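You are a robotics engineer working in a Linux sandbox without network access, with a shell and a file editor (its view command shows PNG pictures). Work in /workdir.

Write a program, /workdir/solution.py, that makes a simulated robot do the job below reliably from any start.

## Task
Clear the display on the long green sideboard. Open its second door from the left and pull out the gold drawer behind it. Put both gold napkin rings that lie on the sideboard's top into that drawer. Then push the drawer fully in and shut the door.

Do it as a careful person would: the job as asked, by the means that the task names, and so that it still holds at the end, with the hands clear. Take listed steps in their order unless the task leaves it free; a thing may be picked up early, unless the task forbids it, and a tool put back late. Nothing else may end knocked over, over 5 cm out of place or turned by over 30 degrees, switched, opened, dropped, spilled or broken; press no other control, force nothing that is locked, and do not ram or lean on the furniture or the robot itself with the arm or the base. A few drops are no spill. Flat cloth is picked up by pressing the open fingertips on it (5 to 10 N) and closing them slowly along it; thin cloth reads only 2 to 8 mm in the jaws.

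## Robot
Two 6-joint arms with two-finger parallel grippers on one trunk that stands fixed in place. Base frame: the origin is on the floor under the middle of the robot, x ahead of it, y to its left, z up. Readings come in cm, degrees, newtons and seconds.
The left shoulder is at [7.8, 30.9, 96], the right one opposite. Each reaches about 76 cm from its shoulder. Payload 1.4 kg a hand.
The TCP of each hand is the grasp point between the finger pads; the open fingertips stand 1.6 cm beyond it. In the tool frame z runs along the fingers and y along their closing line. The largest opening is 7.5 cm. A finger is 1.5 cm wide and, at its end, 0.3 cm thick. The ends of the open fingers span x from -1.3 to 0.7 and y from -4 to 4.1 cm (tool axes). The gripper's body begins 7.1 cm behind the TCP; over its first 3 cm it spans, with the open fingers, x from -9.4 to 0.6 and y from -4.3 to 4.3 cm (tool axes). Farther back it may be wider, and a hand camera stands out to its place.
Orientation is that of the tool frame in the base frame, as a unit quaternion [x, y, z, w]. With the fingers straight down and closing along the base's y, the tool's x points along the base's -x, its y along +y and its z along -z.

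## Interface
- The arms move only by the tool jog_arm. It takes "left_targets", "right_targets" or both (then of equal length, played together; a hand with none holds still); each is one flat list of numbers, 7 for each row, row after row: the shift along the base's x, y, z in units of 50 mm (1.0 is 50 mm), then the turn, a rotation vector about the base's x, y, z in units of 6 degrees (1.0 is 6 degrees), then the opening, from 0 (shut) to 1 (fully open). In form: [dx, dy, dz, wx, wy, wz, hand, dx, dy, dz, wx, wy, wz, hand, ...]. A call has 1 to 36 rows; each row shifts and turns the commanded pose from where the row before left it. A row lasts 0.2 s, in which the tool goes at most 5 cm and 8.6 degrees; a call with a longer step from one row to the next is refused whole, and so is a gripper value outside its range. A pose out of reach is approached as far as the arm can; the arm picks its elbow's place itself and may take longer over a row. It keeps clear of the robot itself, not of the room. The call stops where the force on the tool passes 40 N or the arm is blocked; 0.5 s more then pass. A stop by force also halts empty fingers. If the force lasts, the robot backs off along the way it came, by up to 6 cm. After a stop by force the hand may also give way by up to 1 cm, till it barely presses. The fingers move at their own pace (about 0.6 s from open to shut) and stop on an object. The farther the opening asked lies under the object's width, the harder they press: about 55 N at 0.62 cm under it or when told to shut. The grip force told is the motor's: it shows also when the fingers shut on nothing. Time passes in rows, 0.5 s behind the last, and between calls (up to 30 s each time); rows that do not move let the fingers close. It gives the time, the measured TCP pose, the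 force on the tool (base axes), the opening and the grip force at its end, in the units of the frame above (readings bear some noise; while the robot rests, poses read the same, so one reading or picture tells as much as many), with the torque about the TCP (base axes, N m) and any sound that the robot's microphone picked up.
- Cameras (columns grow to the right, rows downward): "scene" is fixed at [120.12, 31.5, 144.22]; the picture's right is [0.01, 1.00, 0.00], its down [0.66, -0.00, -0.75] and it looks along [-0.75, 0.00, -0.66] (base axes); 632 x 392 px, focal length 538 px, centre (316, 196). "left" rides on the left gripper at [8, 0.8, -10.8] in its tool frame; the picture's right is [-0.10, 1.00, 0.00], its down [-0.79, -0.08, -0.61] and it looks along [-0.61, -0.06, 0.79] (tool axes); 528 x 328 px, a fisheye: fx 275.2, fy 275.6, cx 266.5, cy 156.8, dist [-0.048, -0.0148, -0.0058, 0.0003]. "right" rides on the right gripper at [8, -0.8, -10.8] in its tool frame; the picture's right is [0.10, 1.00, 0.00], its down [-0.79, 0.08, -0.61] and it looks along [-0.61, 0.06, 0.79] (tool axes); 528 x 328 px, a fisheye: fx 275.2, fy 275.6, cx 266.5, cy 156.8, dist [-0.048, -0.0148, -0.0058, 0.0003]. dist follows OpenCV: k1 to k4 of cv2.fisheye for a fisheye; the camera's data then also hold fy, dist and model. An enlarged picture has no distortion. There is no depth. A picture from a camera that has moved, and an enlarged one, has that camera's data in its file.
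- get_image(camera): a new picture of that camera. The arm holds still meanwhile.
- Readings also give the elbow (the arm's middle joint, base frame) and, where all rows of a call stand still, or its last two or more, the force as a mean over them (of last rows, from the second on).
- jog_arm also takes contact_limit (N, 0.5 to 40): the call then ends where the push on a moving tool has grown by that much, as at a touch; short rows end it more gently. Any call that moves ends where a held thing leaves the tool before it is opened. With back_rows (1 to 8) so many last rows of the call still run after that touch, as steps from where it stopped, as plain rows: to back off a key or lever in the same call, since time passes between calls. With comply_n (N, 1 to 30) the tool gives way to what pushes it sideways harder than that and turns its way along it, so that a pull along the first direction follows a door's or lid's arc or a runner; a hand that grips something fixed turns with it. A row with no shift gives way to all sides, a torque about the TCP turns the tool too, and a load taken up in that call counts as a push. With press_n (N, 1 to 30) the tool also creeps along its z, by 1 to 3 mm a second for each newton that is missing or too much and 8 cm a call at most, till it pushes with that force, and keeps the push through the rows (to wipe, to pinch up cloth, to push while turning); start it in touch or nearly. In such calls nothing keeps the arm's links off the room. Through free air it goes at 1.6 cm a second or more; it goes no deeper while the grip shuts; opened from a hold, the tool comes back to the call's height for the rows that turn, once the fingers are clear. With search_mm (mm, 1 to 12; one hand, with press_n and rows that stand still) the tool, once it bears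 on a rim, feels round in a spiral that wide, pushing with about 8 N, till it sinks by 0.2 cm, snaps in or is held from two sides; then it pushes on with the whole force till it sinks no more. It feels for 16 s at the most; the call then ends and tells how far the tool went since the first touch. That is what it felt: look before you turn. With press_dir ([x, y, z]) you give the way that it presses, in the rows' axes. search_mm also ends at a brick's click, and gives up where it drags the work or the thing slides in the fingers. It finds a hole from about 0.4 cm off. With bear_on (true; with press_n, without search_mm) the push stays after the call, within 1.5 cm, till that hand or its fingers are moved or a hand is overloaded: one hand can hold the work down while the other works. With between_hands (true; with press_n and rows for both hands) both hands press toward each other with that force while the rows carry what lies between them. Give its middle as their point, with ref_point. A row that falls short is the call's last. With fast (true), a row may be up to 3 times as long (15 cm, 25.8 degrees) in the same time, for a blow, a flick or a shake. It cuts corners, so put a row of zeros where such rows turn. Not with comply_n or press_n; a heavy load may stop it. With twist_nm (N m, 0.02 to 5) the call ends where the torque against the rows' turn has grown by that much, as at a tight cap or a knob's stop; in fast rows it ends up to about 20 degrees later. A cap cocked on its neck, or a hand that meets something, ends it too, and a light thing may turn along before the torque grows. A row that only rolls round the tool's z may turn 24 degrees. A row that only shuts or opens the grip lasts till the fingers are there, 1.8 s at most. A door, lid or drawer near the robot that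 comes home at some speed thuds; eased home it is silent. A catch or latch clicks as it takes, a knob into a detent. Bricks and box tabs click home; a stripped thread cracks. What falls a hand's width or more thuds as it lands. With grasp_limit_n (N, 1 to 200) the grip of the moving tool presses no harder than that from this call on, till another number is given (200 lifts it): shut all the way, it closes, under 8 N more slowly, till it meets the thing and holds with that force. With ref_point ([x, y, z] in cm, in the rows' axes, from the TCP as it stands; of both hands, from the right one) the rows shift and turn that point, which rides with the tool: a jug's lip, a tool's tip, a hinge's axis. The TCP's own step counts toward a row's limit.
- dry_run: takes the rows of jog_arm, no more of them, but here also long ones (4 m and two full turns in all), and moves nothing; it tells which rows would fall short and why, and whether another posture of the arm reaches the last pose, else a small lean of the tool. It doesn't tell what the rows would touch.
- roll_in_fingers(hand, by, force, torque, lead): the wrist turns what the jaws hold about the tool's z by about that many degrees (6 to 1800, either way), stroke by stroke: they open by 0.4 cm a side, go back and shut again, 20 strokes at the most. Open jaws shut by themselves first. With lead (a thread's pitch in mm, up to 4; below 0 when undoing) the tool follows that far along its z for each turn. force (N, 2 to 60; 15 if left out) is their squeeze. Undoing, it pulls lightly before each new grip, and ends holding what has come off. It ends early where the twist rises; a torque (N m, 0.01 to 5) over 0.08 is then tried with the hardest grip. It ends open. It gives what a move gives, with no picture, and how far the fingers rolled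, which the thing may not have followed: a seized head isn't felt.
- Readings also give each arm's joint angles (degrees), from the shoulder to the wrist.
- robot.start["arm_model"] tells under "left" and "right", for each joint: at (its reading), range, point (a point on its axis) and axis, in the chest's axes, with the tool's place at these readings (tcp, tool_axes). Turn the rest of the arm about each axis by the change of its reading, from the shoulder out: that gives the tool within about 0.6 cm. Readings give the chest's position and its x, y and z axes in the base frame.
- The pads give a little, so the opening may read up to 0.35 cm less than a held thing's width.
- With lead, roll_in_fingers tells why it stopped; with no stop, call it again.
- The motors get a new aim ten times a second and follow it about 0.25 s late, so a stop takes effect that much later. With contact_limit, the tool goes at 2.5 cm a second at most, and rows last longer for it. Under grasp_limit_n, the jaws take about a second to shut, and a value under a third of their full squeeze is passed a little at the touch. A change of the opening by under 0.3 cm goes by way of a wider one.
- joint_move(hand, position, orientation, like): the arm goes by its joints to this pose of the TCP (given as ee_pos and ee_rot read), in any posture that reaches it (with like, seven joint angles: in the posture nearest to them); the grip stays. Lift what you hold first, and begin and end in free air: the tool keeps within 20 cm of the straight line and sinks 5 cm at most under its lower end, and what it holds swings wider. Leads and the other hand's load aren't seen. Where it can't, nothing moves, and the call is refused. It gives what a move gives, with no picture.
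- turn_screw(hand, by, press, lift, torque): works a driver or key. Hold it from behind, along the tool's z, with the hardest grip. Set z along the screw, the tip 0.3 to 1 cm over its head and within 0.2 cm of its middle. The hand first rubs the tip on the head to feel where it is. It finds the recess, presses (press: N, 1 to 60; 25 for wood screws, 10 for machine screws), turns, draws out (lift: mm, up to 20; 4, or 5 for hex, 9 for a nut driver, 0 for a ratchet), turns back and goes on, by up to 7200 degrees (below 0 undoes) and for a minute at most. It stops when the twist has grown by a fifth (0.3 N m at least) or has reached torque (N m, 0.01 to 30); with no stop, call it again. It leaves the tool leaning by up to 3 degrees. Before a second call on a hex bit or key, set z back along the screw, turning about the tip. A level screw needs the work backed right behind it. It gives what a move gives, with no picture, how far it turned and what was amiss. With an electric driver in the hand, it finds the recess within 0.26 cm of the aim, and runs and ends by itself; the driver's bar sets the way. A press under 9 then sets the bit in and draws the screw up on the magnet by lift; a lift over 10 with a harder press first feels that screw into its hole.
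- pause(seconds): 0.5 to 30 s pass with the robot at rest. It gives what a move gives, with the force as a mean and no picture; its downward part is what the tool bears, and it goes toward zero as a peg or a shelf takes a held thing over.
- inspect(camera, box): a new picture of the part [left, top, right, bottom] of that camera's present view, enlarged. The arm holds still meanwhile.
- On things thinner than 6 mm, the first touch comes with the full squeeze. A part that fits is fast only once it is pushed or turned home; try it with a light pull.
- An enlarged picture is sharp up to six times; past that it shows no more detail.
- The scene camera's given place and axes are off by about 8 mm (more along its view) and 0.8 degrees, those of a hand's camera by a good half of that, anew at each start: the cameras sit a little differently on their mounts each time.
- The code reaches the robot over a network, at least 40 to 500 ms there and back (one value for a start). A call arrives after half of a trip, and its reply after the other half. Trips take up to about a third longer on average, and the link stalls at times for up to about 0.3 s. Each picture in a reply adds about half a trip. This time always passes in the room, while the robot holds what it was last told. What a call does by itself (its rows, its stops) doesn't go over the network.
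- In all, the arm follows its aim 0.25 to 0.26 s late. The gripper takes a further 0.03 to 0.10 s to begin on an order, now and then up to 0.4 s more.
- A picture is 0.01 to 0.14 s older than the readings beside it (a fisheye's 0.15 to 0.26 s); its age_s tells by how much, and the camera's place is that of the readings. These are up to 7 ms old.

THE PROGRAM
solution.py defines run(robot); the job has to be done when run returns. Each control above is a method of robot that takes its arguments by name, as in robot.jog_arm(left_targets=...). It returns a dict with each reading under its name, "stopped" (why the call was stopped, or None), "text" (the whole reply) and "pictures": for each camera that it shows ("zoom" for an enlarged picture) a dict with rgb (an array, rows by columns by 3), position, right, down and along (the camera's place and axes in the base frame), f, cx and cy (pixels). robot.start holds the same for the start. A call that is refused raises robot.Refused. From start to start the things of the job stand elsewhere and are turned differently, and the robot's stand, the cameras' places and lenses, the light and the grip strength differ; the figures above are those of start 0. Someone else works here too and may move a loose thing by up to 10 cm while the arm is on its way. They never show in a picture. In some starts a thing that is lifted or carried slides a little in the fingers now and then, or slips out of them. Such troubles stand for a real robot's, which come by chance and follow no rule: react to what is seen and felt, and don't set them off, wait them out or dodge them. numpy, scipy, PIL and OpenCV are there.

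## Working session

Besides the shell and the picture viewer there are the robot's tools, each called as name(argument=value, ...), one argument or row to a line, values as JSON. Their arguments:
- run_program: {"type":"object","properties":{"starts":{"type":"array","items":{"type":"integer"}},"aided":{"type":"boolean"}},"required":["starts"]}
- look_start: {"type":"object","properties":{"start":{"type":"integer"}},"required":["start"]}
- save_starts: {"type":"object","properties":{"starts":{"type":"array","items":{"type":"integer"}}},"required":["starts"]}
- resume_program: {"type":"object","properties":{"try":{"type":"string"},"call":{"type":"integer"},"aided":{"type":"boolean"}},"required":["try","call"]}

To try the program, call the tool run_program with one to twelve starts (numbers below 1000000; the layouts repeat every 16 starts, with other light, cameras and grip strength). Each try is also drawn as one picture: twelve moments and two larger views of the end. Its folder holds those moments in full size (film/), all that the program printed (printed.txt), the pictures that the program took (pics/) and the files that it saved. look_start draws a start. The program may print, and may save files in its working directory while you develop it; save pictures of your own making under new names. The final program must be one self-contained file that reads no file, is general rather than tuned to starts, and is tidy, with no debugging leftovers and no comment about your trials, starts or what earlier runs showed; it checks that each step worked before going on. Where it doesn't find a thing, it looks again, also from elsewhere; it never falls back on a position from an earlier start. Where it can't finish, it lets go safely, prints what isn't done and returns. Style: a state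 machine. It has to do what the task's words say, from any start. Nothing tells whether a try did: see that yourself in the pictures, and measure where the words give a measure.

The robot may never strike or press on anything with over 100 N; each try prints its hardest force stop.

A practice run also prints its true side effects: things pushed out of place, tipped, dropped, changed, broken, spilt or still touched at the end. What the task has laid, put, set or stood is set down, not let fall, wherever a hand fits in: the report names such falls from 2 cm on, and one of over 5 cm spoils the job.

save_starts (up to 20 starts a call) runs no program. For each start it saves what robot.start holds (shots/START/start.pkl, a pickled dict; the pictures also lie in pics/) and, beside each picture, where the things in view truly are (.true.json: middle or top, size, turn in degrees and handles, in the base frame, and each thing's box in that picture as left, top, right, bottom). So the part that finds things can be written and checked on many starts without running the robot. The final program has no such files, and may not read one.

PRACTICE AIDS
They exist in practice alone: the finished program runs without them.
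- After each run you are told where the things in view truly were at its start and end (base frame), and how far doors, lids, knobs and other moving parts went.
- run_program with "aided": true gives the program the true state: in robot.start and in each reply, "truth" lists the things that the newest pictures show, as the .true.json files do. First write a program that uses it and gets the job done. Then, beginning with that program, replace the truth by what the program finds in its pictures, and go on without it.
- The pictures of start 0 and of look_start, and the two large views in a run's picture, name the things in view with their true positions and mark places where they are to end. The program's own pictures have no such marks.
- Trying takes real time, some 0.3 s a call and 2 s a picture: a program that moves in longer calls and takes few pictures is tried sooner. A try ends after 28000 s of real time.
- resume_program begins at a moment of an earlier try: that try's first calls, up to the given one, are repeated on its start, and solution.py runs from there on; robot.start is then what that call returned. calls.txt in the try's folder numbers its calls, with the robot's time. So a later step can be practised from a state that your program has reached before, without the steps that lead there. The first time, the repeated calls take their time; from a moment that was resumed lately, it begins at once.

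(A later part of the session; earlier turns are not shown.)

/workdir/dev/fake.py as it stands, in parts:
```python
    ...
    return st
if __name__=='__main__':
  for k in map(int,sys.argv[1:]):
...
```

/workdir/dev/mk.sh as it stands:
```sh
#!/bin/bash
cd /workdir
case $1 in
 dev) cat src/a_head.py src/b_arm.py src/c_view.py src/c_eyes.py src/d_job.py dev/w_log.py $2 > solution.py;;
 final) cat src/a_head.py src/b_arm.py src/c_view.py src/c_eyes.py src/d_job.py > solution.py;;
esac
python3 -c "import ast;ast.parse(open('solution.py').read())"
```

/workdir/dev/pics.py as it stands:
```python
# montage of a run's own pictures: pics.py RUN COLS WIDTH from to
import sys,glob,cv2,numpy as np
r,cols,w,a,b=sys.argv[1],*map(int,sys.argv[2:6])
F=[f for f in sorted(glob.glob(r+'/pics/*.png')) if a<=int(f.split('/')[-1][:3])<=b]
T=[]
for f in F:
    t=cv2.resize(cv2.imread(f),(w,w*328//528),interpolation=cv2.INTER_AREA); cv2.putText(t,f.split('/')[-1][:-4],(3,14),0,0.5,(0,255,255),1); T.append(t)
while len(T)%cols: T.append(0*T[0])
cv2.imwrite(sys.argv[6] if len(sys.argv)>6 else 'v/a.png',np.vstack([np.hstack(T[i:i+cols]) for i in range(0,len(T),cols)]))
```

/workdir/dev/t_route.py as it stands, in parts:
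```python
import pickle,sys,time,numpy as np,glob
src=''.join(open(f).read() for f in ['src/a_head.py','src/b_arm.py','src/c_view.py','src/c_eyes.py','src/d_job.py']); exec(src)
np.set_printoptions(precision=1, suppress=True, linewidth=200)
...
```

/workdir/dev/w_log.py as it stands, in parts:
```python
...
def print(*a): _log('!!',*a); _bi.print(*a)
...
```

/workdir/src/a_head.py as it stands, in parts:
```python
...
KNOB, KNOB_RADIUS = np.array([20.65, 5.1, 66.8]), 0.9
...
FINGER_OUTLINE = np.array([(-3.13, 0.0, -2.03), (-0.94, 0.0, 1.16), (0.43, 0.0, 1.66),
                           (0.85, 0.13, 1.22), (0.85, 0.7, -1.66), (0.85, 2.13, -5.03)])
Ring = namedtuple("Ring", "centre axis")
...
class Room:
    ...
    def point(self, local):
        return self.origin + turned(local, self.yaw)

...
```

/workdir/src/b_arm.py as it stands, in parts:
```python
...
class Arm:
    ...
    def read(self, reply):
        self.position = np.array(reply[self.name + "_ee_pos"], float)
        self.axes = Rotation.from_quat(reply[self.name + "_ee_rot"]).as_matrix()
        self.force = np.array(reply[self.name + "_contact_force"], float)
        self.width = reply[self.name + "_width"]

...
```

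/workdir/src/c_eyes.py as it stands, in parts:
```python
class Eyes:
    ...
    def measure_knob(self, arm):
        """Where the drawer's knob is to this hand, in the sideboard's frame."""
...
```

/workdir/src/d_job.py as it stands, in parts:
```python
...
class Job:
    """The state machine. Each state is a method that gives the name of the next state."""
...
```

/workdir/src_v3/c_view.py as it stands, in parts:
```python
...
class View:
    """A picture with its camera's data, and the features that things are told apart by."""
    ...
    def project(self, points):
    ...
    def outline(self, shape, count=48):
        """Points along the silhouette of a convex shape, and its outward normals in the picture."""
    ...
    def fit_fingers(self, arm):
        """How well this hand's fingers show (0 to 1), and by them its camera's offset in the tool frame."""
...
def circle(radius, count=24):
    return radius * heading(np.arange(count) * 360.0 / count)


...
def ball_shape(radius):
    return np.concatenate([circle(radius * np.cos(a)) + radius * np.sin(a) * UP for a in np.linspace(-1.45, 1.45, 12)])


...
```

View /workdir/v/a.png

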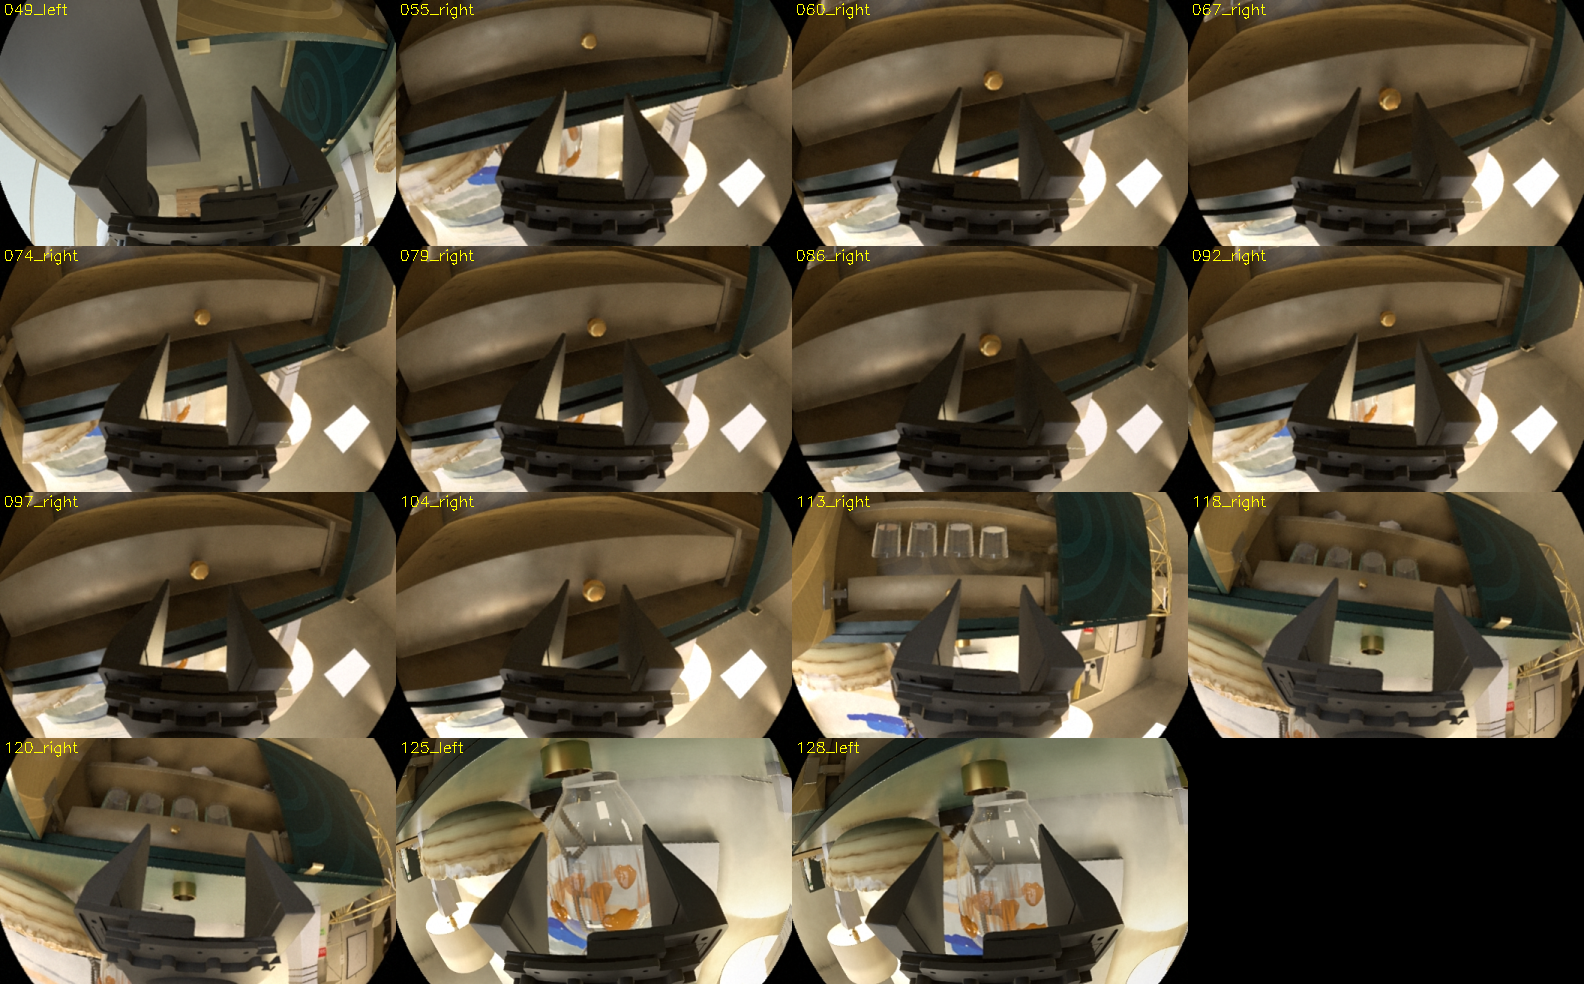

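```bash
cd /workdir && ls runs/032_start751021/pics/*.png | xargs -n1 basename | tr '\n' ' '; python3 dev/pics.py runs/032_start751021 6 264 80 275; dev/mk.sh dev
```

```text
000_left.png 000_right.png 000_scene.png 002_scene.png 007_scene.png 010_left.png 014_left.png 027_left.png 045_right.png 051_left.png 056_left.png 064_left.png 072_left.png 078_left.png 080_left.png 084_left.png 087_left.png 097_left.png 100_left.png 103_left.png 106_left.png 110_left.png 118_left.png 120_scene.png 125_right.png 128_right.png 130_right.png 135_left.png 140_right.png 145_left.png 149_right.png 152_right.png 154_scene.png 157_right.png 159_right.png 164_left.png 169_right.png 171_right.png 173_scene.png 176_right.png 178_right.png 183_left.png 188_right.png 190_right.png 195_left.png 197_left.png 199_scene.png 203_right.png 205_right.png 210_left.png 212_left.png 214_scene.png 218_right.png 220_right.png 222_scene.png 225_right.png 227_right.png 231_left.png 233_left.png 236_scene.png 252_left.png 275_left.png 
```

View /workdir/v/a.png

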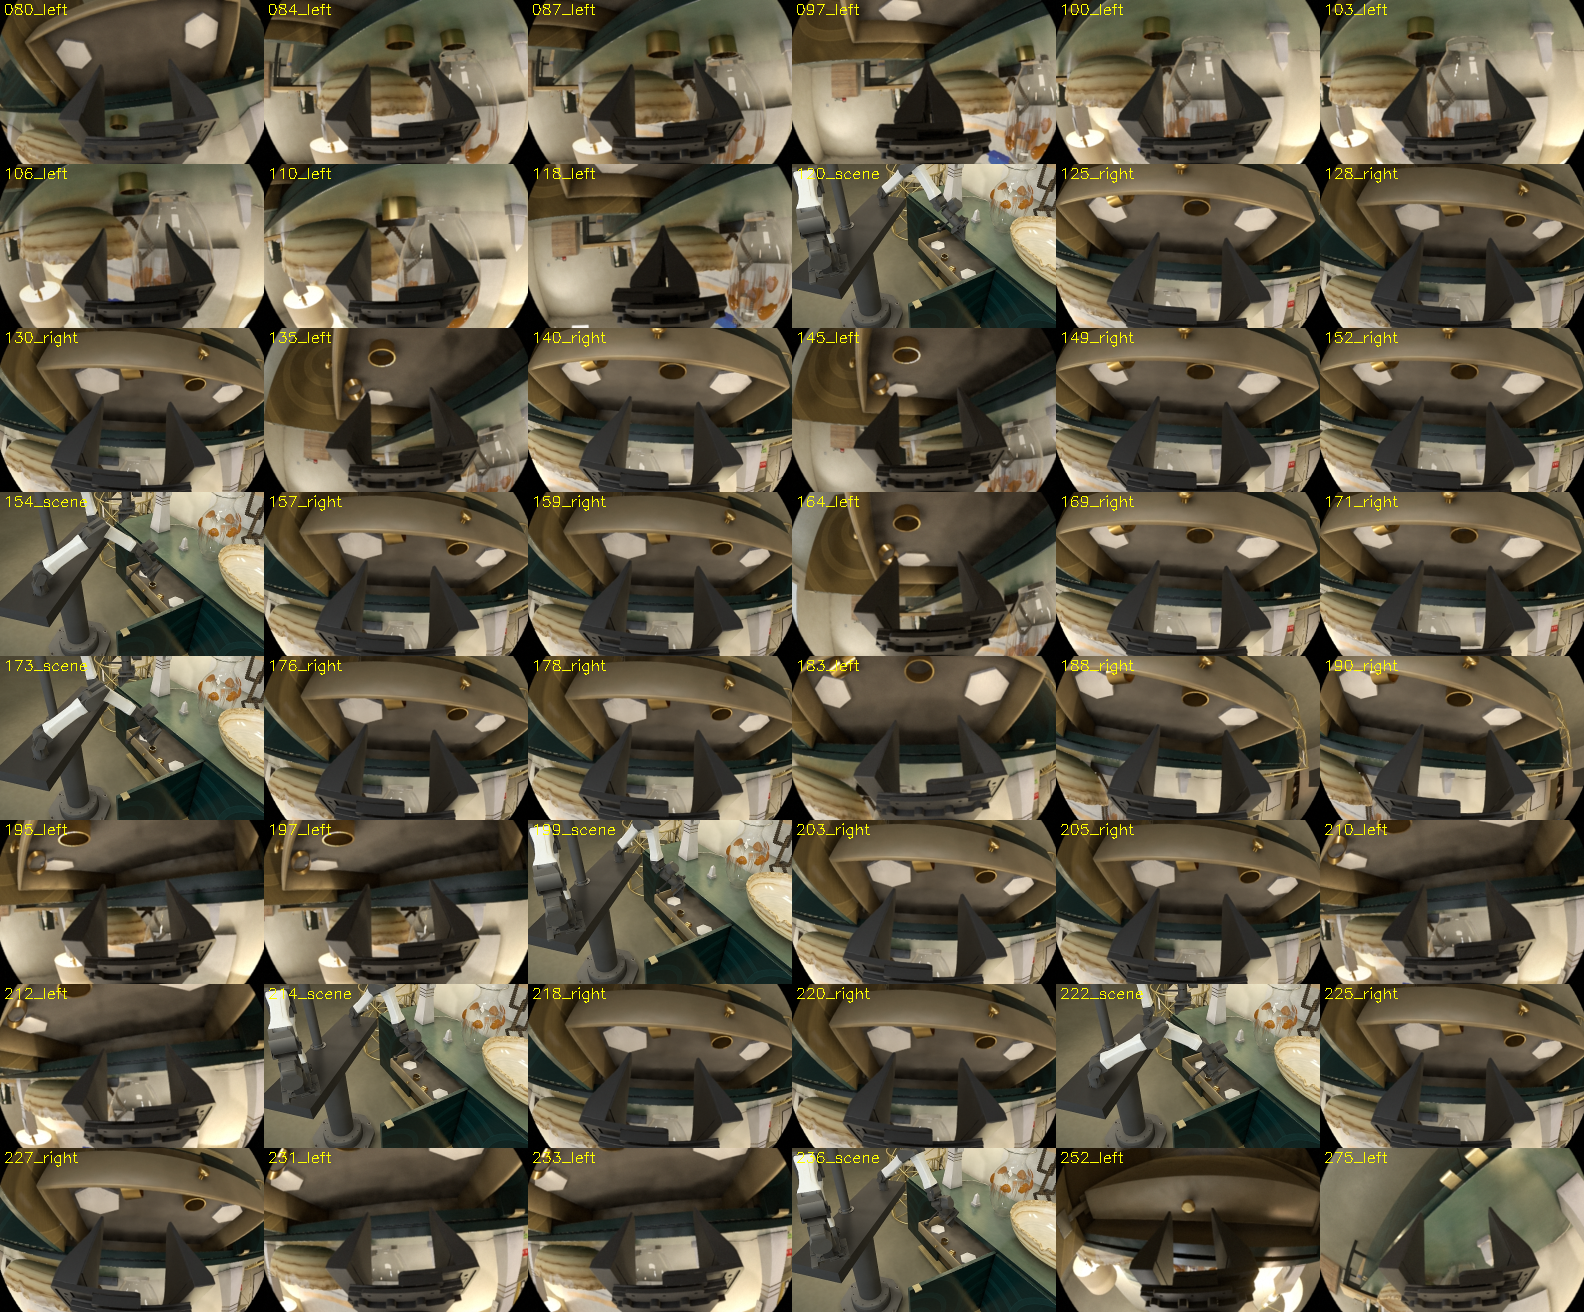

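run_program(
  starts=[296010,751021,130090],
  aided=true,
)

```text
start 296010: the program ran to its end; ended at 398 s after 192 calls; force stops 2, the hardest at 40 N; side effects: napkin ring on the floor; napkin ring was dropped, not set down; napkin ring was let fall 61 cm into its place; picture: runs/033_start296010/film.png
truly, at the start (base frame, cm): second sideboard door middle [66.7, -2.3, 48.4], turned to 0.0 degrees (shut 0.0, open 100.0); napkin ring middle [73.6, 2.0, 77.2], turned 128.0 degrees; napkin ring middle [78.8, 27.2, 77.2], turned -45.0 degrees
truly, at the end (base frame, cm): second sideboard door middle [66.7, -2.3, 48.4], turned to -0.0 degrees (shut 0.0, open 100.0); coaster drawer middle [89.8, -0.9, 64.8], slid to -0.0 (shut 0.0, open 28.0); napkin ring middle [83.2, 3.3, 77.2], turned 131.0 degrees; napkin ring middle [52.1, 4.4, 1.2], turned -37.0 degrees
truly, parts that move: second sideboard door turns from 0 (shut) to 100 (open) degrees: 0 at the start, 0 to 87.8 on the way, -0 at the end; first sideboard door turns from 0 (shut) to 108 (open) degrees: 0 at the start, 0 to 0 on the way, 0 at the end; coaster drawer slides from 0 (shut) to 280 (open) mm: 0 at the start, 0 to 0 on the way, -0 at the end; napkin drawer slides from 0 (shut) to 280 (open) mm: 0 at the start, 0 to 0 on the way, 0 at the end; left lamp price tag turns from -2 (shut) to 150 (open) degrees: -0 at the start, -0 to -0 on the way, -0 at the end
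pull_drawer: the fingers missed the knob
pull_drawer: the fingers missed the knob
pull_drawer: the drawer's knob is not seen
check_ring: the ring is not seen in the drawer from here
a ring is not seen anywhere within reach
Not done: put both rings into the drawer

start 751021: the program ran to its end; ended at 328 s after 140 calls; force stops 0; side effects: none; picture: runs/033_start751021/film.png
truly, at the start (base frame, cm): second sideboard door middle [62.9, 17.2, 48.4], turned to 0.0 degrees (shut 0.0, open 100.0); napkin ring middle [71.3, 26.0, 77.2], turned 42.0 degrees; napkin ring middle [70.6, 16.8, 77.2], turned -65.0 degrees; small marble obelisk middle [66.7, 42.2, 80.5], turned -45.0 degrees
truly, at the end (base frame, cm): second sideboard door middle [62.9, 17.2, 48.4], turned to -0.0 degrees (shut 0.0, open 100.0); left marble lamp middle [46.6, 68.2, 114.3], turned -45.0 degrees; left lamp price tag middle [50.7, 64.1, 111.6], turned to -0.0 degrees (shut -2.0, open 150.0)
truly, parts that move: second sideboard door turns from 0 (shut) to 100 (open) degrees: 0 at the start, 0 to 88.2 on the way, -0 at the end; left lamp price tag turns from -2 (shut) to 150 (open) degrees: -0 at the start, -0 to -0 on the way, -0 at the end; first sideboard door turns from 0 (shut) to 108 (open) degrees: 0 at the start, 0 to 0 on the way, 0 at the end; coaster drawer slides from 0 (shut) to 280 (open) mm: 0 at the start, 0 to 232.9 on the way, -0 at the end; napkin drawer slides from 0 (shut) to 280 (open) mm: 0 at the start, 0 to 0 on the way, 0 at the end
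The job is done.

start 130090: the program ran to its end; ended at 287 s after 141 calls; force stops 0; side effects: none; picture: runs/033_start130090/film.png
truly, at the start (base frame, cm): second sideboard door middle [66.7, -2.3, 48.4], turned to 0.0 degrees (shut 0.0, open 100.0); napkin ring middle [73.6, 2.0, 77.2], turned 128.0 degrees; napkin ring middle [78.8, 27.2, 77.2], turned -45.0 degrees
truly, at the end (base frame, cm): second sideboard door middle [66.7, -2.3, 48.4], turned to -0.0 degrees (shut 0.0, open 100.0); coaster drawer middle [89.8, -0.9, 64.8], slid to -0.0 (shut 0.0, open 28.0); napkin ring middle [80.0, 1.8, 65.2], turned 148.0 degrees; napkin ring middle [83.0, -6.0, 65.2], turned -102.0 degrees
truly, parts that move: second sideboard door turns from 0 (shut) to 100 (open) degrees: 0 at the start, 0 to 89.5 on the way, -0 at the end; first sideboard door turns from 0 (shut) to 108 (open) degrees: 0 at the start, 0 to 0 on the way, 0 at the end; coaster drawer slides from 0 (shut) to 280 (open) mm: 0 at the start, 0 to 227.6 on the way, -0 at the end; napkin drawer slides from 0 (shut) to 280 (open) mm: 0 at the start, 0 to 0 on the way, 0 at the end; left lamp price tag turns from -2 (shut) to 150 (open) degrees: -0 at the start, -0 to -0 on the way, -0 at the end; third sideboard door turns from 0 (shut) to 100 (open) degrees: 0 at the start, 0 to 0 on the way, 0 at the end
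The job is done.
```

```bash
cd /workdir && awk '/== pull_drawer/,/== pick_ring/' runs/033_start296010/log.txt | sed -E 's/  +/ /g; s/\[ /[/g; s/ \]/]/g' | cut -c1-190 | head -80; echo; awk '/== pull_drawer/,/== find_rings/' runs/033_start130090/log.txt | sed -E 's/  +/ /g; s/\[ /[/g; s/ \]/]/g' | cut -c1-150 | head -22
```

```text
== pull_drawer #38
 #39 88s l n=17 [-12.7 -39.2 96.7] lag [0. 0.1 -0.2] F [0. 4. 1.] w 7.5 t2 e102 
 #40 95s r n=25 [23.2 -2.2 67.5] lag [-0.2 0. 0.2] F [1. -4. 8.] w 4.49 t85 e70 
 -- measure_knob #42 [21.32 6.08 64.62] 
 #43 100s r n=5 [22.5 2. 65.7] lag [-0.3 0.1 0.9] F [3. -7. 8.] w 4.49 t86 e50 
 #44 101s r n=1 [22.8 1.9 64.7] lag [-0.3 -0. 0.7] F [1. -4. 4.] w 4.49 t86 e49 
 -- measure_knob #46 [21.16 6.11 64.4] 
 #47 104s r n=3 [22.6 2.8 64.7] lag [-0.3 0.1 0.8] F [4. -9. 9.] w 3.99 t86 e44 
 #48 106s r n=3 [22.3 3.4 64.5] lag [-0.3 0.2 0.8] F [2. -5. 4.] w 3.99 t86 e40 
 #49 108s r n=3 [22. 3.9 64.5] lag [-0.3 0.2 0.8] F [2. -5. 6.] w 3.99 t86 e36 
 #50 109s r n=3 [21.7 4.6 64.4] lag [-0.3 0.2 0.9] F [3. -5. 5.] w 3.99 t86 e32 
 #51 110s r n=3 [21.4 5.3 64.1] lag [-0.3 0.1 0.7] F [1. -3. 4.] w 3.99 t86 e24 
 -- measure_knob #53 [21.01 6.44 64.41] 
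 #54 114s r n=2 [21.3 5.7 64.2] lag [-0.3 0.2 0.7] F [0. -1. 2.] w 3.99 t86 e21 
 #55 115s r n=3 [21.7 5.4 63.7] lag [0. 0. 0.] F [-1. 1. -2.] w 0.4 t85 e23 ['stopped in row 1 (right hand): the force on the tool passed its limit at 40 N (the readings are from after the s
 end pull_drawer cpu 1.9 door 90.4 drawer 0.0 true [87.8, 0.0]
!! pull_drawer: the fingers missed the knob
 #56 117s r n=6 [24.6 -1.9 62.9] lag [0.6 -0.7 -1.4] F [0. 1. -3.] w 0.0 t83 e62 
== pull_drawer #56
 #57 119s r n=1 [24.1 -1.1 64.2] lag [0.5 -0.2 -0.7] F [-1. 2. -5.] w 4.47 t85 e61 
 -- measure_knob #59 [20.76 5.93 64.34] 
 #60 122s r n=4 [22.2 2.2 65.4] lag [-0. 0.3 0.9] F [2. -2. 2.] w 4.47 t86 e48 
 #61 124s r n=1 [22.3 1.9 64.4] lag [0.1 0.3 0.7] F [2. -4. 5.] w 4.47 t86 e47 
 -- measure_knob #63 [20.79 5.92 64.42] 
 #64 127s r n=3 [22. 2.8 64.7] lag [0.1 0.4 1.1] F [3. -9. 9.] w 3.99 t86 e43 
 #65 129s r n=3 [21.6 3.4 64.4] lag [-0.1 0.4 1.] F [4. -9. 9.] w 3.99 t86 e37 
 #66 130s r n=3 [21.2 4.2 64.3] lag [-0.3 0.3 1.] F [3. -8. 8.] w 3.99 t86 e31 
 #67 132s r n=3 [21. 5. 64.2] lag [-0.4 0.2 0.9] F [0. -3. 3.] w 3.99 t86 e25 
 -- measure_knob #69 [20.99 6.45 64.46] 
 #70 136s r n=3 [21.3 5.6 64.2] lag [-0.3 0.2 0.8] F [0. -3. 4.] w 3.99 t86 e22 
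 #71 138s r n=3 [21.7 5.4 63.6] lag [0. -0. 0.2] F [3. -6. 5.] w 0.0 t85 e22 
 end pull_drawer cpu 0.5 door 90.4 drawer 0.0 true [87.8, -0.0]
!! pull_drawer: the fingers missed the knob
 #72 140s r n=6 [24.5 -1.9 62.7] lag [0.5 -0.7 -1.5] F [0. 1. -5.] w 0.0 t83 e61 
== pull_drawer #72
 #73 142s r n=1 [23.9 -1.1 64.4] lag [0.2 -0.2 -0.6] F [-0. 2. -4.] w 4.47 t85 e61 
 -- measure_knob #75 [20.86 5.81 64.29] 
 #76 145s r n=3 [22.2 2. 65.3] lag [-0.1 0.3 0.9] F [3. -6. 7.] w 4.47 t86 e49 
 #77 146s r n=1 [22.3 1.8 64.6] lag [-0.1 0.3 0.9] F [5. -7. 9.] w 4.47 t86 e48 
 -- measure_knob #79 [20.89 5.86 64.39] 
 #80 150s r n=3 [22. 2.6 64.6] lag [-0.2 0.3 1.] F [2. -4. 5.] w 3.99 t86 e43 
 #81 152s r n=3 [21.7 3.4 64.4] lag [-0.2 0.3 1.] F [2. -5. 5.] w 3.99 t86 e38 
 #82 153s r n=3 [21.3 4.2 64.3] lag [-0.3 0.2 0.9] F [3. -7. 5.] w 3.99 t86 e32 
 #83 155s r n=4 [21.1 5.1 64.2] lag [-0.4 0.2 0.9] F [4. -10. 10.] w 3.99 t86 e25 
 -- measure_knob #85 [21.03 6.38 64.39] 
 #86 158s r n=2 [21.3 5.7 64.3] lag [-0.4 0.4 1.] F [3. -8. 6.] w 3.99 t86 e21 
 #87 160s r n=3 [21.9 5.5 63.7] lag [0. 0. 0.] F [3. -6. 3.] w 1.09 t85 e22 ['stopped in row 1 (right hand): the force on the tool passed its limit at 40 N (the readings are from after the s
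 #88 167s r n=30 [21.4 -18.3 64.7] lag [0.1 0.1 0.] F [-3. 3. -6.] w 0.0 t56 e100 
 #89 168s r n=1 [21.4 -18.4 64.7] lag [0.1 0.1 -0.] F [-0. 1. -3.] w 0.0 t56 e100 
 #90 170s r n=3 [21.3 -18.4 64.7] lag [-0. -0. -0.] F [0. 0. -1.] w 4.56 t56 e100 
 #91 171s r n=4 [22.3 -21.2 66.4] lag [0. -0.1 -0.3] F [-1. 3. -5.] w 4.56 t55 e109 
 -- measure_knob #93 raised 
 end pull_drawer cpu 0.7 door 90.4 drawer 23.9 true [87.8, -0.0]
!! pull_drawer: the drawer's knob is not seen
 #94 176s r n=6 [23.3 -24. 72.7] lag [-0.2 0.3 0.1] F [-1. 4. -5.] w 4.56 t55 e121 
== pull_drawer #94
 #95 179s r n=8 [22.1 -13.4 81.2] lag [-0.4 0.1 0.8] F [-1. 1. -0.] w 7.5 t22 e51 
 -- survey #97 [[(([16.6, 10.8, 74.9]), 'flat')], []] orn [([-10., 23.])] co [] TRUE [([17.7, 9.9, 77.2]), ([-7.6, 14.7, 77.2])]
 end pull_drawer cpu 1.2 door 90.4 drawer 23.9 true [87.8, -0.0]
== find_rings #97
 -- survey #99 [[(([16.6, 10.7, 75.]), 'flat')], []] orn [([-10., 23.])] co [] TRUE [([17.7, 9.9, 77.2]), ([-7.6, 14.7, 77.2])]
 end find_rings cpu 0.3 door 90.4 drawer 23.9 true [87.8, -0.0]
== pick_ring #99

== pull_drawer #35
 #36 74s l n=18 [-13.4 -38.9 96.7] lag [-0.1 0.1 -0.2] F [-1. 4. 1.] w 7.5 t3 e102 
 #37 81s r n=26 [23.9 -2.1 67.6] lag [-0.1 -0. 0.3] F [-0. -2. 2.] w 4.5 t85 e71 
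 -- measure_knob #39 [21.11 6.63 64.74] 
 #40 84s r n=6 [22.7 2.8 65.8] lag [-0.3 0.2 0.9] F [2. -8. 7.] w 4.5 t86 e47 
 #41 85s r n=1 [23. 2.5 64.7] lag [-0.3 0.1 0.6] F [1. -5. 5.] w 4.5 t85 e46 
 -- measure_knob #43 [21.14 6.48 64.57] 
 #44 87s r n=3 [22.6 3.3 64.8] lag [-0.3 0.1 0.8] F [3. -5. 4.] w 4.0 t86 e42 
 #45 88s r n=3 [22.3 4.2 64.5] lag [-0.2 0.2 0.7] F [4. -10. 9.] w 4.0 t86 e36 
 #46 90s r n=3 [21.9 4.9 64.4] lag [-0.2 0.2 0.6] F [4. -8. 8.] w 4.0 t85 e30 
 #47 91s r n=3 [21.5 5.6 64.6] lag [-0.3 0.2 0.7] F [3. -7. 5.] w 4.0 t86 e24 
 -- measure_knob #49 [20.83 7.02 64.76] 
 #50 93s r n=3 [21.2 6.2 64.6] lag [-0.3 0.2 0.7] F [-1. 4. -2.] w 4.0 t86 e17 
 #51 95s r n=3 [21.1 6.2 64.6] lag [-0.4 0.2 0.7] F [-2. 3. 0.] w 1.64 t86 e16 
 #52 101s r n=30 [21.5 -15.9 65.8] lag [0.1 2. 1.4] F [3. 5. -3.] w 1.68 t60 e98 
 #53 103s r n=3 [21.5 -17.8 65.8] lag [0.2 1.9 1.4] F [2. 4. -1.] w 1.68 t59 e102 
 #54 104s r n=3 [21.3 -19.2 64.8] lag [-0. 0.5 0.4] F [0. 1. -2.] w 4.48 t56 e102 
 #55 105s r n=4 [23. -22.5 65.4] lag [0.4 -0.3 -0.6] F [-1. 2. -4.] w 4.48 t54 e111 
 -- measure_knob #57 [21. -16.75 65.35] 
 #58 108s r n=5 [23.3 -22.7 72.4] lag [0.1 -0. -0.4] F [-2. 1. -4.] w 4.48 t55 e119 
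 end pull_drawer cpu 2.1 door 90.8 drawer 24.0 true [89.5, 22.74]
== pull_drawer #58
```

```bash
cd /workdir && cat dev/resume.py; cat > dev/t_k2.py <<'EOF'
import pickle,sys,glob,numpy as np
src=''.join(open(f).read() for f in ['src/a_head.py','src/b_arm.py','src/c_view.py','src/c_eyes.py','src/d_job.py']); exec(src)
np.set_printoptions(precision=2, suppress=True, linewidth=200)
def load(f):
    d=pickle.load(open(f,'rb')); p=dict(d['pic'],rgb=cv2.imdecode(d['png'],1))
    class R: start=d['state']; Refused=RuntimeError
    J=Job(R()); vars(J.room).update(d['room']); J.room.rings=[Ring(*r) for r in J.room.rings]; J.room.stowed=[Ring(*r) for r in J.room.stowed]
    return d,p,J
if __name__=='__main__':
  T=[]
  for a in sys.argv[1:]:
    r,n=a.split(':'); fs=sorted(glob.glob(f'runs/{r}*/v*.pkl')); f=[x for x in fs if int(x.split('/v')[-1][:3])==int(n)][0]
    d,p,J=load(f); cam=d['cam']; arm=J.arms[cam=='right']; best=(0,None); alls=[]
    for g in fs:
        if g>f: break
        d2,p2,J2=load(g)
        if d2['cam']==cam and J2.arms[cam=='right'].width>4:
            fit=View(p2).fit_fingers(J2.arms[cam=='right']); alls.append(fit)
            if best[0]<0.85: best=max(best,fit,key=lambda x:x[0])
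    v=View(p); own=v.fit_fingers(arm); v.position+=arm.axes@best[1]
    J.eyes.view=lambda c:v
    k=J.room.point(J.eyes.measure_knob(arm)); kt=arm.axes.T@(k-arm.position)
    print(a,'knob in tool',kt,'range %.2f'%np.linalg.norm(k-v.position),'mount',best[0].round(2),best[1],'this picture',own[0].round(2),own[1])
    im=cv2.cvtColor(p['rgb'],cv2.COLOR_RGB2BGR); im=(255*(im/255.)**0.6).astype(np.uint8); c=v.project(k).astype(int); S=4; x0,y0=c[0]-65,c[1]-45
    t=cv2.resize(im[y0:y0+100,x0:x0+130],None,fx=S,fy=S,interpolation=cv2.INTER_CUBIC)
    P=lambda X:(((v.project(X)-[x0,y0])+.5)*S-.5).round().astype(np.int32)
    for q in P(v.outline(k+ball_shape(KNOB_RADIUS),16)[0]): cv2.circle(t,tuple(map(int,q)),1,(0,0,255),-1)
    for s in(-1,1):
        for q in P(arm.position+((FINGER_OUTLINE+[0,arm.width/2,0])*[1,s,1])@arm.axes.T): cv2.circle(t,tuple(map(int,q)),2,(0,255,0),-1)
    cv2.putText(t,a,(3,14),0,0.5,(0,255,255),1); T.append(t)
  while len(T)%3: T.append(0*T[0])
  cv2.imwrite('v/a.png',np.vstack([np.hstack(T[i:i+3]) for i in range(0,len(T),3)]))
EOF
grep -n "measure_knob" runs/024_start*/log.txt | awk -F: '{print $1,$3}' | head -16; python3 dev/t_k2.py 033_start296010:53 033_start296010:85 033_start130090:49 027_start70:52
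```

```text
# resume.py run call body.py : builds solution.py that restores the room of that moment and runs the body
import sys,glob,pickle,os,subprocess,numpy as np
r,n,body=sys.argv[1],int(sys.argv[2]),sys.argv[3]
f=[f for f in sorted(glob.glob(f'/workdir/runs/{r}/v*.pkl')) if int(os.path.basename(f)[1:4])<=n][-1]
d=pickle.load(open(f,'rb'))
s=f'''
from numpy import array
def run(robot):
    global _J
    _J=J=Job(_Spy(robot)); room=J.room; vars(room).update({d['room']!r})
    room.rings=[Ring(*x) for x in room.rings]; room.stowed=[Ring(*x) for x in room.stowed]
    J.eyes.scene_origin={d['scene_origin']!r}
    L,R=J.arms
    for a in J.arms: a.parked=bool(np.abs(a.joints-a.home).max()<8)
    try:
'''+''.join('        '+l for l in open(body))+'''
    except Exception: print(_tb.format_exc()[-900:])
'''
open('/tmp/extra.py','w').write(s); subprocess.run(['/workdir/dev/mk.sh','dev','/tmp/extra.py'])
runs/024_start10/log.txt  -- measure_knob #40 [20.65  6.35 64.53] 
runs/024_start10/log.txt  -- measure_knob #44 [20.92  5.99 64.42] 
runs/024_start10/log.txt  -- measure_knob #50 [20.75  6.57 64.62] 
runs/024_start10/log.txt  -- measure_knob #57 [ 20.49 -14.89  65.25] 
runs/024_start10/log.txt  -- measure_knob #125 [20.87  6.01 64.37] 
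runs/024_start26/log.txt  -- measure_knob #42 [21.08  6.1  64.59] 
runs/024_start26/log.txt  -- measure_knob #46 [21.07  6.2  64.59] 
runs/024_start26/log.txt  -- measure_knob #52 [20.88  6.61 64.66] 
runs/024_start26/log.txt  -- measure_knob #59 [ 20.84 -15.27  65.29] 
runs/024_start26/log.txt  -- measure_knob #122 [21.04  6.03 64.46] 
runs/024_start42/log.txt  -- measure_knob #41 [20.84  5.92 64.52] 
runs/024_start42/log.txt  -- measure_knob #45 [20.79  6.33 64.6 ] 
runs/024_start42/log.txt  -- measure_knob #52 [20.8   6.51 64.48] 
runs/024_start42/log.txt  -- measure_knob #58 [ 20.64 -14.5   65.31] 
runs/024_start42/log.txt  -- measure_knob #122 [20.75  6.2  64.53] 
033_start296010:53 knob in tool [-0.36  0.01  1.19] range 15.60 mount 0.85 [ 0.18 -0.   -1.04] this picture 0.8 [ 0.14 -0.03 -0.96]
033_start296010:85 knob in tool [-0.23 -0.34  1.23] range 15.54 mount 0.85 [ 0.18 -0.   -1.04] this picture 0.79 [ 0.05  0.03 -0.76]
033_start130090:49 knob in tool [-0.32  0.01  1.59] range 15.31 mount 0.89 [ 0.09 -0.01 -0.34] this picture 0.81 [ 0.1   0.04 -0.35]
027_start70:52 knob in tool [-0.21  0.19  0.65] range 13.31 mount 0.93 [-0.85 -0.1   0.34] this picture 0.8 [-0.87 -0.1   0.4 ]
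```

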